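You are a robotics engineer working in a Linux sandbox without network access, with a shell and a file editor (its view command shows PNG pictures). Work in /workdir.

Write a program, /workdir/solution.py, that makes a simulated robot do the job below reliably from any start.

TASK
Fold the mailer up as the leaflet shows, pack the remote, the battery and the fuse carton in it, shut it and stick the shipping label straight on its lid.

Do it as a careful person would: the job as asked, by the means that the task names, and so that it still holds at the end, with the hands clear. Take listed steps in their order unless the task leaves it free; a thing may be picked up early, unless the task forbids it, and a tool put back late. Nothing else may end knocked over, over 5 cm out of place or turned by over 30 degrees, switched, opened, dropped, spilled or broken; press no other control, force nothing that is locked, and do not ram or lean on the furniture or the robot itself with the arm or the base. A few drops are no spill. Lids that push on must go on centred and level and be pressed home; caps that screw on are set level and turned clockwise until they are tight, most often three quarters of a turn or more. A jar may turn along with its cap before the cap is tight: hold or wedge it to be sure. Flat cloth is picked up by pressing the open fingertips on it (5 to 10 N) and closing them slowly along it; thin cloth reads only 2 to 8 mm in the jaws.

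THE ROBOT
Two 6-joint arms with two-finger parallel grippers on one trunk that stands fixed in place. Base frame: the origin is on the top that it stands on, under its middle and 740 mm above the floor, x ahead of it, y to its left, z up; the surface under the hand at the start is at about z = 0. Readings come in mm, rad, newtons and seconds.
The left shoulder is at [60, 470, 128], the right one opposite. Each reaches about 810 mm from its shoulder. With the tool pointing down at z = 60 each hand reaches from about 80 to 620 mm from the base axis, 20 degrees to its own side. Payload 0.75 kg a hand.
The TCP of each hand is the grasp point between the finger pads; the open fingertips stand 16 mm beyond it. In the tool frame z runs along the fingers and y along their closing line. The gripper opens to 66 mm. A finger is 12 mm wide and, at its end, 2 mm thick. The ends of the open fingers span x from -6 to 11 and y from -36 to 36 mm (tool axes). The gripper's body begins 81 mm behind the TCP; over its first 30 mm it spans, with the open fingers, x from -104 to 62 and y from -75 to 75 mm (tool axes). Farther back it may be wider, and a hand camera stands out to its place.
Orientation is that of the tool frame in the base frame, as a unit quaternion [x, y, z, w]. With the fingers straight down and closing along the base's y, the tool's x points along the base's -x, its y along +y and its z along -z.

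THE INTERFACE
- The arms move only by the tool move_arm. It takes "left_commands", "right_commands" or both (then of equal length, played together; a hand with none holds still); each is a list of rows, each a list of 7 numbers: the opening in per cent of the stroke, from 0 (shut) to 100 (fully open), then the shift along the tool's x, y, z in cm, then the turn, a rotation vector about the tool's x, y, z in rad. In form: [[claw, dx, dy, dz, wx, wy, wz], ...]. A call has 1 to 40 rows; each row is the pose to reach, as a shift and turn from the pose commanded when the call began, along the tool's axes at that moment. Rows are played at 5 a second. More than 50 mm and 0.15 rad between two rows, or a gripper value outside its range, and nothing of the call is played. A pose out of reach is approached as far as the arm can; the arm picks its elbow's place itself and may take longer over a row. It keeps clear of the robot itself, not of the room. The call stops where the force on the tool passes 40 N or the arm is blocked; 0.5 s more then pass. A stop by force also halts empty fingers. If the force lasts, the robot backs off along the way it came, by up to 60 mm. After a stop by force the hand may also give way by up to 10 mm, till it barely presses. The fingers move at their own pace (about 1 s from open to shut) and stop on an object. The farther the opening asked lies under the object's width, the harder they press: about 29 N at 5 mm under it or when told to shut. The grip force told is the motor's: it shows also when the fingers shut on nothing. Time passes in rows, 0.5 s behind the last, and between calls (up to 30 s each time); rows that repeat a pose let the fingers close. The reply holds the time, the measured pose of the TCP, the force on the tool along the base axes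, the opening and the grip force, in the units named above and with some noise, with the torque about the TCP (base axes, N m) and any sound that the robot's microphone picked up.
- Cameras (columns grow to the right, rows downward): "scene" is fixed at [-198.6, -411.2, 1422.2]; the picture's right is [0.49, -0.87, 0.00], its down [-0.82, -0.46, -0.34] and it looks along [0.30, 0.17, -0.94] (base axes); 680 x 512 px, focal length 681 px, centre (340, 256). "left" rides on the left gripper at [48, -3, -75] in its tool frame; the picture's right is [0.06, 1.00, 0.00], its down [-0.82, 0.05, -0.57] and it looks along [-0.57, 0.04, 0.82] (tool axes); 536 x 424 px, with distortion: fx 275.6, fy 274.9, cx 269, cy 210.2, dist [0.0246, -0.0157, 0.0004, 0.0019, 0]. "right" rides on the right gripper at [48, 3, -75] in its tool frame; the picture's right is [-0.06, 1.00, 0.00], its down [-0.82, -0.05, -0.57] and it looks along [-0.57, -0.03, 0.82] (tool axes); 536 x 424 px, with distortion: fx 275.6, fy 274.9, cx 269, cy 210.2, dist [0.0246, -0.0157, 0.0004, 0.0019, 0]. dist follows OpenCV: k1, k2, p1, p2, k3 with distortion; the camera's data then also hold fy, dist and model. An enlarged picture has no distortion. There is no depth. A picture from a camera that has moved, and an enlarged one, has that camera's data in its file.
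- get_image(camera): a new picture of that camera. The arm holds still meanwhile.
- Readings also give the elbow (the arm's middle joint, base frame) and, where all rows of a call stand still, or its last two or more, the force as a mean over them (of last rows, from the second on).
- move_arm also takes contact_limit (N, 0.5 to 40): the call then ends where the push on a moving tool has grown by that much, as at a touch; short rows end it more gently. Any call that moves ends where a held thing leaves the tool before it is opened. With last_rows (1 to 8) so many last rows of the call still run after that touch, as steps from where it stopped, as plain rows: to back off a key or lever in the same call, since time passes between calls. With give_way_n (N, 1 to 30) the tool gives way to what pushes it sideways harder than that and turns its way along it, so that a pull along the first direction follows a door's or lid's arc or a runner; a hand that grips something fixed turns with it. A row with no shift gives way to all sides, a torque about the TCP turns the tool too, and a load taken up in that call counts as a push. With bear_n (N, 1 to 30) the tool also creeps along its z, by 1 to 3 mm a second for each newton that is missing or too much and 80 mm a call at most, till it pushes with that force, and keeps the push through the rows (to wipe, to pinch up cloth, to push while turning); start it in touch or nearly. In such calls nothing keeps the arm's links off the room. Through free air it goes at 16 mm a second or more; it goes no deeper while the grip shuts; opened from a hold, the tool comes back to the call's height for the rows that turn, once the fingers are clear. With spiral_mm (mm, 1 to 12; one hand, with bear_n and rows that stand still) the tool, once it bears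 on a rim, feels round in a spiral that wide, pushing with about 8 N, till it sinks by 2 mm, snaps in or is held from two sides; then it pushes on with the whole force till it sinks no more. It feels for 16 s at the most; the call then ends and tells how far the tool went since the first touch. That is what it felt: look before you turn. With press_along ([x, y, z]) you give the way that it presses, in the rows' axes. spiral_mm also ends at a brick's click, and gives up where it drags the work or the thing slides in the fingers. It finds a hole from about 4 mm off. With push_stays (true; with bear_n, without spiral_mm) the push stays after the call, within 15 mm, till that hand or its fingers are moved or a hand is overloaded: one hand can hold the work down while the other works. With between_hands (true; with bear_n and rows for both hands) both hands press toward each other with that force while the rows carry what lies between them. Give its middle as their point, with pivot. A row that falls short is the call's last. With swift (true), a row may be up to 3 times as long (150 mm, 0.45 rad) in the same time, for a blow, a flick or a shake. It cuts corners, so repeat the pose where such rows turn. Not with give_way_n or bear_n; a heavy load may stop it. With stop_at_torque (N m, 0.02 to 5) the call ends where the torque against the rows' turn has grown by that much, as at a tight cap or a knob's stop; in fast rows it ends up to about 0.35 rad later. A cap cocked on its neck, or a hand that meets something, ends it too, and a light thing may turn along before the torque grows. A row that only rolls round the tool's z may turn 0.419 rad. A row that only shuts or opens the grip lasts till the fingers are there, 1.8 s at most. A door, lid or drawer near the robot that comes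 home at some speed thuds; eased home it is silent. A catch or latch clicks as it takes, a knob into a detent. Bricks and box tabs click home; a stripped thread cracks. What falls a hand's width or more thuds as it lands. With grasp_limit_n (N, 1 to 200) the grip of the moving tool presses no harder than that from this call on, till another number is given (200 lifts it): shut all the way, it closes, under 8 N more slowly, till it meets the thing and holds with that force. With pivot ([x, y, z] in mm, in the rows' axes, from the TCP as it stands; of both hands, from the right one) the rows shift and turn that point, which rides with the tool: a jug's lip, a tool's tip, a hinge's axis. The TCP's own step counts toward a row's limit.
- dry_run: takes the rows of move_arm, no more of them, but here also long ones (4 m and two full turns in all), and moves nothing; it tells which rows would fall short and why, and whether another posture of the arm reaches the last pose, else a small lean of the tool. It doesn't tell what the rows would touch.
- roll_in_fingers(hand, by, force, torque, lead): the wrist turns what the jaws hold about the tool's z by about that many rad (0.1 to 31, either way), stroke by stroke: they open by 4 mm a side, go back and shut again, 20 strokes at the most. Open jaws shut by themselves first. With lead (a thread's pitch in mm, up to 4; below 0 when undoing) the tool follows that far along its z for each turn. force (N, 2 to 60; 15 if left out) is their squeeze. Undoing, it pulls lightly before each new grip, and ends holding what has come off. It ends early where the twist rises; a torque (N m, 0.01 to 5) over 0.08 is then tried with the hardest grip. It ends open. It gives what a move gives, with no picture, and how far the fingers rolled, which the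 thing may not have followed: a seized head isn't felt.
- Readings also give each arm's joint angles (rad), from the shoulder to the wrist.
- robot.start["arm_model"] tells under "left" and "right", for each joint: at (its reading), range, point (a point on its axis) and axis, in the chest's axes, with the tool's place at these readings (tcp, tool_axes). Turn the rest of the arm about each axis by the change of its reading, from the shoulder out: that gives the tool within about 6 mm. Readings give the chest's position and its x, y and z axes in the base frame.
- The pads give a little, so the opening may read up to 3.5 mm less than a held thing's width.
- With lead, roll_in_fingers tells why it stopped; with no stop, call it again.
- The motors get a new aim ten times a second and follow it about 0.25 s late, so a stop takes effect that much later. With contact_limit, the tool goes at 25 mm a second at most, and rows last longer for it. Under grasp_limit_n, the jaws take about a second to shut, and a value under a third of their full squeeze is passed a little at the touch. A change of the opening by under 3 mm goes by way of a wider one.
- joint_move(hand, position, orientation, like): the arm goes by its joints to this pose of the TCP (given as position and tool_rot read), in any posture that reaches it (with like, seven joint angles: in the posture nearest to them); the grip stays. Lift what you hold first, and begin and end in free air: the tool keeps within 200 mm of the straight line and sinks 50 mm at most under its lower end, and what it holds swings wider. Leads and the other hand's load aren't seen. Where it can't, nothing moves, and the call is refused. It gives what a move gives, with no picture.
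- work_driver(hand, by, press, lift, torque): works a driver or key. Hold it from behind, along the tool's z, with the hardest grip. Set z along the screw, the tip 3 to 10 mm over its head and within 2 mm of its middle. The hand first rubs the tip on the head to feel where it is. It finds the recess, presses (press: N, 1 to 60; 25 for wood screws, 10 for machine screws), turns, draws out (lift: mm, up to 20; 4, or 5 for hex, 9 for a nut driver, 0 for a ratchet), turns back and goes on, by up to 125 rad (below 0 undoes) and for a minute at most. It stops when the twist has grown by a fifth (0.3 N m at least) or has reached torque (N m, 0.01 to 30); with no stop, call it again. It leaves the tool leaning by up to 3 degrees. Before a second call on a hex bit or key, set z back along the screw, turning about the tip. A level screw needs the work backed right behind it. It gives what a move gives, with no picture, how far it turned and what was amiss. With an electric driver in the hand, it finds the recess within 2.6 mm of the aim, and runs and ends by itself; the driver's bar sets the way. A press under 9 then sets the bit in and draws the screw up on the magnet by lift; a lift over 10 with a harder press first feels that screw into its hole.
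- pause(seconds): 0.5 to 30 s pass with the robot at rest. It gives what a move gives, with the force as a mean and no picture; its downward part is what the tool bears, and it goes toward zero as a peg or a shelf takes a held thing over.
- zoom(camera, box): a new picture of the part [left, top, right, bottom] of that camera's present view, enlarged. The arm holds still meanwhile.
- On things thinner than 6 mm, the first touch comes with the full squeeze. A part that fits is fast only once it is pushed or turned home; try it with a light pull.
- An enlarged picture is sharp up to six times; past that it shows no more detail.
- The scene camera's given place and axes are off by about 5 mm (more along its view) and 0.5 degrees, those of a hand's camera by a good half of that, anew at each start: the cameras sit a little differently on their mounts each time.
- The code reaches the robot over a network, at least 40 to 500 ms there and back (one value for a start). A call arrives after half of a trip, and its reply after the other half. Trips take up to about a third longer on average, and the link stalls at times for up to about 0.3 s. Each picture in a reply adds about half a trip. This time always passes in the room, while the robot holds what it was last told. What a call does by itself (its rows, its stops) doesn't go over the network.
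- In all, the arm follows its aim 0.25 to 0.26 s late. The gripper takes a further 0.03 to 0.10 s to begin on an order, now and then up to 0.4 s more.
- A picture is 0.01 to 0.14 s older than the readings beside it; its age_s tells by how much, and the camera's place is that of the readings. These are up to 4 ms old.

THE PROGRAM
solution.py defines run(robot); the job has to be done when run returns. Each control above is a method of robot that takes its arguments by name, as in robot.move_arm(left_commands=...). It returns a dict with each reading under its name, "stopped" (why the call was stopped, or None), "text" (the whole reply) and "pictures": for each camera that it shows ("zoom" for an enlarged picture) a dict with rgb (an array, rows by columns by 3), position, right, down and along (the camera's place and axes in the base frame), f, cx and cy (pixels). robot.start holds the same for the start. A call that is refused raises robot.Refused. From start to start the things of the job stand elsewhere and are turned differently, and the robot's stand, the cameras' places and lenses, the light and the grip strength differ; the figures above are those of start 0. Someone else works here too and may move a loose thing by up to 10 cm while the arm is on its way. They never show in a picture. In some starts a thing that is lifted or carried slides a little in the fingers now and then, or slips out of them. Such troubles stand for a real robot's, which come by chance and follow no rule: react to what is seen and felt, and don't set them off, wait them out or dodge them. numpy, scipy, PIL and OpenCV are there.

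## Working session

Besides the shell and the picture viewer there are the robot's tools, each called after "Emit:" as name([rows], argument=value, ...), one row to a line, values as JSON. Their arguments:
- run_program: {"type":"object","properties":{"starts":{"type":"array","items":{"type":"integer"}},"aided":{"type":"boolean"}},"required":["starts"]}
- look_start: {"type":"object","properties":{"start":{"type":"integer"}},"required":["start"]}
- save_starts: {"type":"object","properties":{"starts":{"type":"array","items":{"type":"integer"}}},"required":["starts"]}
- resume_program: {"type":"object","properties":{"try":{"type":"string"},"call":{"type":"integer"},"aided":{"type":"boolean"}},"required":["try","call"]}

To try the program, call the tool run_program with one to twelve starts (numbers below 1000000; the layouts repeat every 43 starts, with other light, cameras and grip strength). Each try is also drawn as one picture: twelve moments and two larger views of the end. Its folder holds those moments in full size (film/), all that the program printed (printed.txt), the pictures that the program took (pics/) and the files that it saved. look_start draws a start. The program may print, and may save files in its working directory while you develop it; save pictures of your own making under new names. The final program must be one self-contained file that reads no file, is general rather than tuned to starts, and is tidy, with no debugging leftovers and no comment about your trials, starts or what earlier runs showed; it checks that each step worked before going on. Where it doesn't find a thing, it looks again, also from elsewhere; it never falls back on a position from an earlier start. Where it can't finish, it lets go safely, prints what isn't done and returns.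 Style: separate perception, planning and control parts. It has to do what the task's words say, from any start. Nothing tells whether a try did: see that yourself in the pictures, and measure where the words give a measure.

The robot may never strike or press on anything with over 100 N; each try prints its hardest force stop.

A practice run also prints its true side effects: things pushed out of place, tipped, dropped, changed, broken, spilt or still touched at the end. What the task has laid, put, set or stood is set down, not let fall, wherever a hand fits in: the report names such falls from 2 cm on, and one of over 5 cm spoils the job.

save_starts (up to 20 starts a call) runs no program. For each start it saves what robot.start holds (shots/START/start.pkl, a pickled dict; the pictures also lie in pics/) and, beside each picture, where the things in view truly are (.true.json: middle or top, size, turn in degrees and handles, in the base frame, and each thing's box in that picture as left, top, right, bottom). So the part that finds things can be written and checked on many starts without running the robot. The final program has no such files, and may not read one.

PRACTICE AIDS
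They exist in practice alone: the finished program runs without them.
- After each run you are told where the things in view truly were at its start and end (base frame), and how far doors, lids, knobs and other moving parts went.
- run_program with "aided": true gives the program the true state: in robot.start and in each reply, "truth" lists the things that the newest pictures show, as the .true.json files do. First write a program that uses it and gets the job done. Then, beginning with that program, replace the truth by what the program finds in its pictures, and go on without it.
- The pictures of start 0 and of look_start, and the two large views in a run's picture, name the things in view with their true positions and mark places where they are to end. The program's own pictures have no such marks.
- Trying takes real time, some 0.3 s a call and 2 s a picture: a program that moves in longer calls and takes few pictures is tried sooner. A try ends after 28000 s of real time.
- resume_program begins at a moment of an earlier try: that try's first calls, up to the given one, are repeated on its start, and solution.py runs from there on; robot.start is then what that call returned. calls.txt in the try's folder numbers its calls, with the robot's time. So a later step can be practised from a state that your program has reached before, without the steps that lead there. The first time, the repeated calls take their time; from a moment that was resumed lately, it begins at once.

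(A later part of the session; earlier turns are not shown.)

```bash
cd /workdir; wc -l src/*.py; ls
```

```text
   250 src/10_geometry.py
   301 src/20_perception.py
   203 src/25_mailer.py
   297 src/30_planning.py
   313 src/33_steps.py
   165 src/36_handling.py
   189 src/40_control.py
   309 src/50_job.py
  2027 total
__pycache__
exp
mk.sh
old
pics
runs
shots
solution.py
src
start0
state
tools
```

```bash
cd /workdir; cat src/10_geometry.py; cat src/50_job.py
```

```text
"""Folds a roll-end mailer, packs it, shuts it and labels it, with two arms."""
import re
from collections import Counter
from functools import partial
from itertools import product

import cv2
import numpy as np
from scipy.ndimage import map_coordinates
from scipy.optimize import least_squares
from scipy.spatial import ConvexHull
from scipy.spatial.transform import Rotation

# ======================================================================
# Geometry: rotations, the arms and the die line of the mailer
# ======================================================================
HANDS = ('left', 'right')
OTHER = {'left': 'right', 'right': 'left'}
SIDE = {'left': -1, 'right': 1}
DEG = np.pi / 180


def vec(*values):
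    return np.array(values, float)


UP = vec(0, 0, 1)


def unit(v):
    v = np.asarray(v, float)
    return v / np.linalg.norm(v)


def wrap(angle):
    return (angle + np.pi) % (2 * np.pi) - np.pi


def rot(v):
    return cv2.Rodrigues(np.array(v, float))[0]


def rot_vector(R):
    return Rotation.from_matrix(R).as_rotvec()


def rot_about(axis, angle):
    i, j = (axis + 1) % 3, (axis + 2) % 3
    R = np.zeros(np.shape(angle) + (3, 3))
    R[..., axis, axis] = 1
    R[..., i, i] = R[..., j, j] = np.cos(angle)
    R[..., j, i], R[..., i, j] = np.sin(angle), -np.sin(angle)
    return R


rot_x, rot_y, rot_z = (partial(rot_about, axis) for axis in range(3))


class Frame:
    """A place (mm) and three axes."""

    def __init__(self, p=(0, 0, 0), R=np.eye(3)):
        self.p, self.R = np.array(p, float), R

    def __matmul__(self, other):
        return Frame(self.p + self.R @ other.p, self.R @ other.R)

    def __call__(self, points):
        return np.asarray(points, float) @ self.R.T + self.p

    def local(self, points):
        return (np.asarray(points, float) - self.p) @ self.R

    def inverse(self):
        return Frame(-self.p @ self.R, self.R.T)

    def shifted(self, by):
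        return Frame(self.p + by, self.R)

    def toward(self, other, share):
        turn = rot_vector(self.R.T @ other.R)
        return Frame(self.p + (other.p - self.p) * share, self.R @ rot(turn * share))

    @property
    def yaw(self):
        return np.arctan2(self.R[1, 0], self.R[0, 0])


def on_table(x, y, yaw, z=0):
    return Frame((x, y, z), rot_z(yaw))


# ---- The arms. A hand's frame has the tool's axes and lies between the ends of the fingers.
SHOULDER = {'left': vec(60, 470, 128), 'right': vec(60, -470, 128)}
JOINT_SIGNS = {'left': vec(-1, 1, 1, -1, 1, -1), 'right': np.ones(6)}
UPPER_ARM, CRANK, FOREARM, WRIST_TO_TCP = 305.9, 0.1959, 300.0, 199.7
TIP = vec(3, 0, 16)
STROKE = 66.0


def forward(hand, q):
    """The TCP's frame for six joint angles."""
    waist = rot_z(q[0])
    forearm = waist @ rot_y(q[1] + q[2])
    wrist = SHOULDER[hand] + waist @ rot_y(q[1] + CRANK)[:, 2] * UPPER_ARM + forearm[:, 2] * FOREARM
    R = forearm @ rot_z(q[3]) @ rot_y(q[4]) @ rot_z(q[5])
    return Frame(wrist + R[:, 2] * WRIST_TO_TCP, R)


def inverse(hand, tcp, least_bend=0):
    """The joint angles, elbow up, for one or many frames of the TCP."""
    x, y, z = np.moveaxis(tcp.p - tcp.R[..., 2] * WRIST_TO_TCP - SHOULDER[hand], -1, 0)
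    waist, out = np.arctan2(y, x), np.hypot(x, y)
    bend = np.arccos(np.clip((out ** 2 + z ** 2 - UPPER_ARM ** 2 - FOREARM ** 2) / (2 * UPPER_ARM * FOREARM), -1, 1))
    bend = np.maximum(bend, least_bend)
    lean = np.arctan2(out, z) - np.arctan2(FOREARM * np.sin(bend), UPPER_ARM + FOREARM * np.cos(bend))
    M = rot_y(-lean - bend) @ rot_z(-waist) @ tcp.R
    return np.stack([waist, lean - CRANK, bend + CRANK, np.arctan2(M[..., 1, 2], M[..., 0, 2]),
                     np.arccos(np.clip(M[..., 2, 2], -1, 1)), np.arctan2(M[..., 2, 1], -M[..., 2, 0])], -1)


def corners(xs, ys, zs):
    return np.array(list(product(xs, ys, zs)), float)


def wire(points, step=16):
    """Points along the edges of the convex body that these span."""
    hull = ConvexHull(points)
    edges = {tuple(sorted(pair)) for face in hull.simplices for pair in zip(face, np.roll(face, 1))}
    lines = [np.linspace(a, b, int(np.linalg.norm(b - a) / step) + 2) for a, b in hull.points[list(edges), :]]
    return np.unique(np.concatenate(lines).round(2), axis=0)


FINGER = np.concatenate([corners((-5, 5), (0, 1.5), [0]), corners((-25, 20), (6, 27), [-55]),
                         corners((-31, 25), (8, 27), [-69]), corners((-21, 15), (10, 27), [-90])])
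GRIPPER = [corners((-21, 15), (-75, 75), (-114, -90)), corners((-33, 33), (-33, 33), (-235, -114)),
           corners((15, 59), (-23, 23), (-130, -85)),
           np.r_[corners([-107], (-24, 24), (-155, -115)), corners([-30], (-45, 45), (-150, -115))]]
FINGER_WIRE, GRIPPER_WIRE = wire(FINGER, 25), np.concatenate([wire(part, 40) for part in GRIPPER])


def both_fingers(points, opening):
    return [(points + (0, opening / 2, 0)) * (1, s, 1) for s in (1, -1)]


# ---- The loose things. An item's frame lies on the table, with x along its short side.
ITEMS = {'remote': vec(48, 100, 16), 'battery': vec(40, 66, 16), 'fuse carton': vec(42, 60, 16)}
LABEL, FEEDER = vec(58, 80, 0), vec(120, 118, 75)
FEEDER_LIP = -16.5  # along the label's y; beyond it the label hangs free


def rectangle(size, z=0):
    return np.array([(x * size[0] / 2, y * size[1] / 2, z) for x, y in ((-1, -1), (1, -1), (1, 1), (-1, 1))])


def feeder_outline(label):
    return label(rectangle(FEEDER) + (0, FEEDER_LIP + FEEDER[1] / 2, 0))


def along_edges(outline, step, shortest=9):
    """Points spread along a closed outline, and the outline's direction at each."""
    points, directions = [], []
    for a, b in zip(outline, np.roll(outline, -1, 0)):
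        length = np.linalg.norm(b - a)
        if length >= shortest:
            count = max(1, int(length / step))
            points += [a + (b - a) * (i + 0.5) / count for i in range(count)]
            directions += [(b - a) / length] * count
    return np.array(points), np.array(directions)


# ---- The mailer. Its frame lies on the table under the floor's middle: u to its right, v toward the lid.
CARD = 3.0


def both_halves(half):
    return half + [(-u, v) for u, v in reversed(half) if u]


def die_line():
    """Each panel as (parent, point on its crease, the crease's axis, outline), all as it lies flat."""
    notch = [(0, -119), (5.5, -120.5), (9.5, -124.5), (11, -130)]
    panels = {
        'floor': (None, (0, 0), (1, 0), both_halves([(98.3, -59), (98.3, 59)])),
        'front': ('floor', (0, -59), (-1, 0), both_halves(notch + [(95, -130), (95, -59)])),
        'back': ('floor', (0, 59), (1, 0), both_halves([(95, 59), (95, 130)])),
        'lid': ('back', (0, 130), (1, 0), both_halves([(87.2, 130), (87.2, 244.5)])),
        'tuck': ('lid', (0, 244.5), (1, 0),
                 both_halves([(82.2, 244.5), (82.3, 286), (81, 294.8), (76.2, 302.4), (69, 307.5), (60, 309.3)])),
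    }
    ear = [(95, 62.6), (145.8, 62.6), (149.6, 66.5), (149.6, 112), (124.8, 125.7), (95, 127.6)]
    wing = [(87.2, 133), (97, 134.3), (107, 138.2), (117.3, 144.7), (128.4, 154.7), (138.7, 166.8),
            (148.7, 181.4), (148.7, 216), (87.2, 238.2)]
    for s in (1, -1):
        for name, parent, u, outline in (
                ('outer', 'floor', 98.3, [(98.3, -60.3), (169.4, -60.3), (169.4, 60.3), (98.3, 60.3)]),
                ('rim', ('outer', s), 169.4, [(169.4, -55.9), (176.2, -55.9), (176.2, 55.9), (169.4, 55.9)]),
                ('inner', ('rim', s), 176.2, [(176.2, -55.9), (244.8, -53), (244.8, 53), (176.2, 55.9)]),
                ('back ear', 'back', 95, ear),
                ('front ear', 'front', 95, [(a, -b) for a, b in reversed(ear)]),
                ('wing', 'lid', 87.2, wing)):
            panels[name, s] = (parent, (s * u, 0), (0, -s), [(s * a, b) for a, b in outline[::s]])
    return panels


PANELS = die_line()
BLANK = np.array(both_halves([
    (0, -119), (5.5, -120.5), (9.5, -124.5), (11, -130), (95, -130), (95, -127.6), (124.8, -125.7), (149.6, -112),
    (149.6, -66.5), (145.8, -62.6), (145.8, -60.3), (169.4, -60.3), (170, -55.9), (244.8, -53), (244.8, -42.8),
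    (247.9, -40.4), (247.9, -21.8), (244.8, -19.3), (244.8, 19.3), (247.9, 21.8), (247.9, 40.4), (244.8, 42.8),
    (244.8, 53), (170, 55.9), (169.4, 60.3), (145.8, 60.3), (145.8, 62.6), (149.6, 66.5), (149.6, 112),
    (124.8, 125.7), (95, 127.6), (97, 134.3), (107, 138.2), (117.3, 144.7), (128.4, 154.7), (138.7, 166.8),
    (148.7, 181.4), (148.7, 216), (87.2, 238.2), (87.2, 244.5), (82.2, 244.5), (82.3, 286), (81, 294.8),
    (76.2, 302.4), (69, 307.5), (60, 309.3)]))


PANEL_RIMS = {name: along_edges(np.array([(u, v, CARD / 2) for u, v in panel[3]]), 10, 4)[0]
              for name, panel in PANELS.items()}


def crease(name, angle):
    _, point, axis, _ = PANELS[name]
    R, p = rot(vec(*axis, 0) * angle * DEG), vec(*point, CARD / 2)
    return Frame(p - R @ p, R)


def panel_frame(name, angles):
    """What carries a panel from where it lies flat to where the creases' angles (degrees) put it."""
    return panel_frame(PANELS[name][0], angles) @ crease(name, angles.get(name, 0)) if name else Frame()


class Mailer:
    """Where the mailer stands, how far its creases are folded, and the steps that a picture can't vouch for."""

    def __init__(self, frame, angles=(), done=()):
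        self.frame, self.angles, self.done = frame, {**dict.fromkeys(PANELS, 0.0), **dict(angles)}, set(done)

    def changed(self, frame=None, angles=(), done=()):
        return Mailer(frame or self.frame, {**self.angles, **dict(angles)}, self.done | set(done))

    def points(self):
        """Points on the rims of all panels, in the mailer's own frame."""
        return np.concatenate([panel_frame(name, self.angles)(rim) for name, rim in PANEL_RIMS.items()])


def as_seen_by(hand, angles):
    """The angles, named so that side 1 is this hand's side."""
    return {(name if isinstance(name, str) else (name[0], name[1] * SIDE[hand])): angle for name, angle in angles.items()}


# ======================================================================
# The job: look, do the next step, look whether it worked
# ======================================================================
class Job:
    TRIES = 4

    def __init__(self, robot):
        self.rig, self.tries, self.rounds = Rig(robot), Counter(), []
        self.mailer = self.label = self.fixed = None
        self.items = {}

    def count(self, *what, most=TRIES):
        self.tries[what] += 1
        if self.tries[what] > most:
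            raise CannotGoOn('this kept failing: ' + ' '.join(what).replace('_', ' '))

    @property
    def room(self):
        return furnish(self.fixed, self.items, self.label)

    def go_home(self):
        self.rig.move({hand: [HOME.on_side_of(hand).placed(self.station)] for hand in HANDS}, FAST, 0.73, by_joints=True)

    @property
    def from_home(self):
        station = self.station
        return max(np.linalg.norm(self.rig[hand].aim.frame.p - HOME.on_side_of(hand).placed(station).frame.p) for hand in HANDS)

    @property
    def station(self):
        """The frame nearest to the mailer's in which both hands have room to stand by."""
        here = pose_of(self.mailer.frame)
        poses = np.r_[[here], STATIONS] if abs(wrap(here[2] - BEST_STATION[2])) < 0.7 else STATIONS
        slack = self.fixed.slack({hand: [HOME.on_side_of(hand)] for hand in HANDS}, poses)
        return on_table(*poses[np.argmin(np.linalg.norm((poses - here)[:, :2], axis=1) + np.abs(poses[:, 2] - BEST_STATION[2])
                                         + 50 * np.maximum(-5 - slack, 0))])

    # ---- Looking
    def look_from(self, ways, frame):
        views = []
        for w in ways:
            self.rig.move({hand: [w.on_side_of(hand).placed(frame)] for hand in HANDS}, FAST, learn=0.4 * (w is not HOME))
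            views += [self.rig.look(hand) for hand in HANDS]
        return views

    def calibrate(self, views):
        """Learns the arms' errors from views of the flat mailer, and with them its exact place."""
        rig = self.rig
        self.rounds.append([])
        for _ in range(2):
            found = [(view, locate_camera(view, self.mailer.frame)) for view in views]
            self.rounds[-1] = [(view.hand, view.q, *place) for view, place in found if place]
            models, shift = fit_arms(self.rounds, {hand: rig[hand].mount for hand in HANDS})
            self.mailer = Mailer(shift @ self.mailer.frame)
            for hand, arm in rig.arms.items():
                arm.model, arm.aim = models[hand], Way(models[hand].frame(arm.wanted), arm.aim.opening)
            for view in views:
                view.frame = rig[view.hand].camera(view.q)
            if len(self.rounds[-1]) > 0.8 * len(views):
                break

    def survey(self):
        """Finds the mailer, the items, the label and the free table."""
        rig, middle = self.rig, on_table(*BEST_STATION)
        views, overviews = [], []
        for w in SURVEY:
            views += self.look_from([w], middle)
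            if w in (SURVEY[0], SURVEY[-1]):
                overviews.append(rig.overview())
        for hand, arm in rig.arms.items():
            arm.mount = fit_mount([view for view in views if view.hand == hand], arm.mount, STROKE)
        for view in views:
            rig.hide_fingers(view)
        blank = next(filter(None, map(find_blank, overviews + [rig.scene] + views)), None)
        if blank is None:
            raise CannotGoOn('the mailer is not to be seen')
        self.mailer = Mailer(blank)
        self.calibrate(views)
        located = next(filter(None, (locate_camera(view, self.mailer.frame, 0.15) for view in overviews)), None)
        for view in overviews + [rig.scene] if located else ():
            view.frame = located[0]
        views += overviews
        found = {name: self.search(name, views) for name in (*ITEMS, 'label')}
        self.label, self.items = found.pop('label'), found
        self.fixed = fixtures(clear_table(views + [rig.scene]), self.mailer, self.items, self.label)

    def search(self, name, views):
        """A thing's rough frame; more views from elsewhere are added till it shows."""
        for w in [None, *WIDE_SURVEY, SURVEY[0], SURVEY[-1]]:
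            if w:
                self.go_home()
                views += self.look_from([w], on_table(*BEST_STATION)) + [self.rig.overview()]
            frame = search_thing(views, name)
            if frame:
                return frame
        raise CannotGoOn(f'the {name} is not to be seen')

    def look_closely(self, hand, name, rough, height, camera):
        """A thing's exact frame, or None, from a hand's camera over where it was last seen."""
        viewpoint = best_viewpoint(with_mailer(self.room, self.mailer), hand, rough.p, height, camera)
        if np.linalg.norm(viewpoint.frame.p - self.rig[hand].frame.p) > 200:
            self.rig.swing(hand, near_shoulder(hand, viewpoint, 220))
        self.rig.swing(hand, viewpoint)
        return find_thing(self.rig.look(hand), name)

    def withdraw(self, hand):
        aim = self.rig[hand].aim
        self.rig.move({hand: [aim.but(max(110 - aim.frame.p[2], 0)), near_shoulder(hand, aim, 220)]}, FAST)
        self.go_home()

    def observe(self, expected):
        """Sees from both hands where the mailer stands and how far its creases are folded."""
        before, self.mailer = self.mailer, expected
        for _ in range(3):
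            if self.from_home > 30:
                self.go_home()
            self.mailer, doubt = fit_mailer([self.rig.look(hand) for hand in HANDS], expected.changed(self.mailer.frame), before)
            if doubt < SURE and self.from_home < 45:
                return
            if doubt > SURE and before.angles['front'] < WALL_STILL_UP:
                self.mailer = before = before.changed(find_blank(self.rig.overview()))
        if doubt > 4 * SURE:
            raise CannotGoOn('the mailer is not to be made out')

    def attempt(self, moves, frame=Frame()):
        try:
            self.rig.perform(moves, frame)
        except Blocked:
            self.rig.let_go()

    # ---- Items
    def pick_up(self, name):
        """Grips an item and lifts it a little. Gives the hand, the item's frame on the table and the hand's lean."""
        rig, height = self.rig, 170
        while True:
            self.count('pick up', name, most=14)
            last = self.items[name]
            hand, frame, lean = best_item_grip(with_mailer(self.room, self.mailer), name, last)
            seen = self.look_closely(hand, name, frame, height, frame.yaw / DEG + 90)
            if seen is None:
                if height == 170:
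                    self.withdraw(hand)
                    self.items[name] = self.search(name, [rig.overview()])
                    self.go_home()
                height = 170
                continue
            self.items[name] = seen
            if height == 170 or np.linalg.norm(seen.p - last.p) > 15:
                height = 90
                continue
            frame = on_table(*seen.p[:2], frame.yaw + wrap(2 * (seen.yaw - frame.yaw)) / 2)
            grip, width = item_grip(lean).placed(frame), ITEMS[name][0]
            rig.swing(hand, grip.but(35), learn=0.4)
            rig.move({hand: [grip]}, speed=60)
            rig.move({hand: [grip.but(opening=width - 5)]})
            rig.move({hand: [grip.but(32, width - 5)]}, speed=100)
            if self.holds(hand, name):
                return hand, frame, lean
            rig.move({hand: [grip.but(2, width - 5)] + [grip.but(2)] * 3 + [grip.but(60)]}, speed=100)
            height = 170

    def holds(self, hand, name):
        return -4.2 < self.rig[hand].width - ITEMS[name][0] < 3

    def clear_items(self, wanted):
        """Sets aside the items that lie where these points have to go."""
        for name in self.items:
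            if self.room.only(name).gaps(wanted).min() < 14:
                hand, frame, lean = self.pick_up(name)
                place = parking_place(with_mailer(self.room, self.mailer), name, hand, frame, lean, wanted[wanted[:, 2] < 35])
                grip = item_grip(lean).but(opening=ITEMS[name][0] - 5).placed(place)
                self.rig.move({hand: [grip.but(30)]})
                self.rig.move({hand: [grip.but(0.5)]}, speed=60)
                self.rig.move({hand: [grip.but(0.5, STROKE)]})
                self.items[name] = place
                self.withdraw(hand)

    def pack(self):
        rig, fixed = self.rig, self.room.without(*ITEMS)
        self.slide_to(best_station(fixed, last_steps(fixed, self.mailer, self.items, self.label)))
        while self.items:
            name = next(iter(self.items))
            self.count('pack', name)
            hand, _, lean = self.pick_up(name)
            way_in, put = packing_ways(name, hand, lean)
            way_in, put = [w.placed(self.mailer.frame) for w in way_in], put.placed(self.mailer.frame)
            rig.move({hand: [near_shoulder(hand, rig[hand].aim, 110)]})
            rig.swing(hand, way_in[0])
            if self.holds(hand, name):
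                rig.move({hand: way_in[1:-1]}, learn=0.3)
                self.note(hand)
                rig.move({hand: way_in[-1:]}, speed=90, learn=0.3)
                rig.move({hand: [put]}, speed=40)
                if self.holds(hand, name):
                    del self.items[name]
                rig.move({hand: [put.but(opening=put.opening + 11)]})
                rig.move({hand: [w.but(opening=put.opening + 11) for w in way_in[:1:-1]]}, FAST)
                self.note(hand)
                rig.move({hand: [w.but(opening=put.opening + 11) for w in way_in[1::-1]]}, FAST)
            self.observe(self.mailer)

    def note(self, hand):
        self.rig.look(hand)

    # ---- Folding
    def slide_to(self, goal):
        """Moves the mailer to a pose, after the items that are in its way or in that of the coming steps."""
        while np.linalg.norm(wrap((pose_of(self.mailer.frame) - goal) / (1000, 1000, 1)) * (1000, 1000, 150)) > 12:
            self.count('slide the mailer', most=14)
            mailer, flat = self.mailer, self.mailer.angles['front'] < WALL_STILL_UP
            path = slide_path(self.room, mailer, goal)
            fixed = self.room.without(*ITEMS)
            end, moves = cage(fixed, path) if flat else tow(fixed, mailer, path)
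            if end < 1:
                return
            later = [carried(swept(choices[0]), goal[None])[0] for choices, _ in coming_steps(mailer, 9 * flat)]
            self.clear_items(np.concatenate([*carried(mailer.points(), path), *(swept(ways) for ways, _ in moves), *later]))
            self.attempt(moves)
            self.observe(mailer.changed(on_table(*path[end])))

    def set_up(self):
        """Brings the flat mailer to where both arms can work on it, and calibrates them there."""
        self.go_home()
        self.slide_to(best_station(self.room.without(*ITEMS), coming_steps(self.mailer)))
        pose = pose_of(self.station)[None]
        ways = [w for w in CLOSE_SURVEY if w is HOME or self.room.slack({hand: [w.on_side_of(hand)] for hand in HANDS}, pose)[0] > 0]
        self.calibrate(self.look_from(ways, self.station))

    def best_plan(self, pose):
        fixed = self.room.without(*ITEMS)
        return max(((fixed.slack(plan.ways(), pose[None])[0], plan) for plan in next_plans(self.mailer)), key=lambda pair: pair[0])

    def do_step(self, step):
        slack, plan = self.best_plan(pose_of(self.mailer.frame))
        if slack < 0 and step is not press_lid and self.mailer.angles['lid'] < 30:
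            goal = best_station(self.room.without(*ITEMS), coming_steps(self.mailer))
            if self.best_plan(goal)[0] > slack + 5:
                self.slide_to(goal)
                slack, plan = self.best_plan(pose_of(self.mailer.frame))
        self.count(step.__name__, plan.hand)
        self.clear_items(self.mailer.frame(swept(plan.ways())))
        clicks = self.rig.clicks
        self.attempt(plan.moves, self.mailer.frame)
        self.observe(self.mailer.changed(None, plan.result))
        if step is not roll_side or self.side_is_shut(plan.hand, self.rig.clicks > clicks):
            self.mailer.done |= plan.done

    def side_is_shut(self, hand, clicked):
        angles = as_seen_by(hand, self.mailer.angles)
        return angles[OUTER] > 80 and angles[RIM] + angles[INNER] > (150 if clicked else 168)

    def fold(self):
        while (step := next_step(self.mailer)[0]) not in (crease_lid, tuck_in, press_lid, None):
            self.do_step(step)

    def shut(self):
        while step := next_step(self.mailer)[0]:
            self.do_step(step)

    # ---- The label
    def stick(self):
        rig, refused = self.rig, []
        while True:
            self.count('take the label', most=6)
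            hand = min(HANDS, key=lambda hand: np.linalg.norm(self.label.p - SHOULDER[hand]))
            seen = self.look_closely(hand, 'label', self.label, 100, -90 * SIDE[hand])
            if seen is None:
                self.withdraw(hand)
                self.label = self.search('label', [rig.overview()])
                continue
            self.label = seen
            options = [option for option in label_options(self.room, seen, self.mailer) if option[1:3] not in refused]
            if not options:
                raise CannotGoOn('no hand can get at the label')
            if options[0][1] != hand:
                self.withdraw(hand)
            _, hand, grip, turns = options[0]
            near, pinch, off = ([w.placed(seen) for w in ways] for ways in peel_label(*grip))
            rig.swing(hand, near_shoulder(hand, near[0], 240))
            rig.move({hand: near}, learn=0.4)
            if np.linalg.norm(rig[hand].frame.p - near[-1].frame.p) < 7:
                break
            refused.append((hand, grip))
            rig.move({hand: near[:1]})
            self.withdraw(hand)
        self.note(hand)
        rig.move({hand: pinch}, speed=35)
        rig.move({hand: off}, speed=40)
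        plan = label_plan(self.mailer, hand, grip, turns)
        rig.move({hand: [off[-1].but(50)]})
        self.note(hand)
        rig.swing(hand, plan.ways()[hand][0].but(30).placed(self.mailer.frame))
        self.note(hand)
        self.note(OTHER[hand])
        rig.perform(plan.moves, self.mailer.frame)
        self.observe(self.mailer)


def run(robot):
    job = Job(robot)
    stages = [(job.survey, 'finding the things'), (job.set_up, 'placing the mailer'), (job.fold, 'folding the mailer'),
              (job.pack, 'packing the items'), (job.shut, 'shutting the lid'), (job.stick, 'sticking the label on')]
    for i, (stage, _) in enumerate(stages):
        try:
            stage()
        except (CannotGoOn, Blocked, robot.Refused) as reason:
            print(f'Stopped: {reason}. Not done: {", ".join(name for _, name in stages[i:])}.')
            job.rig.let_go()
            return
```

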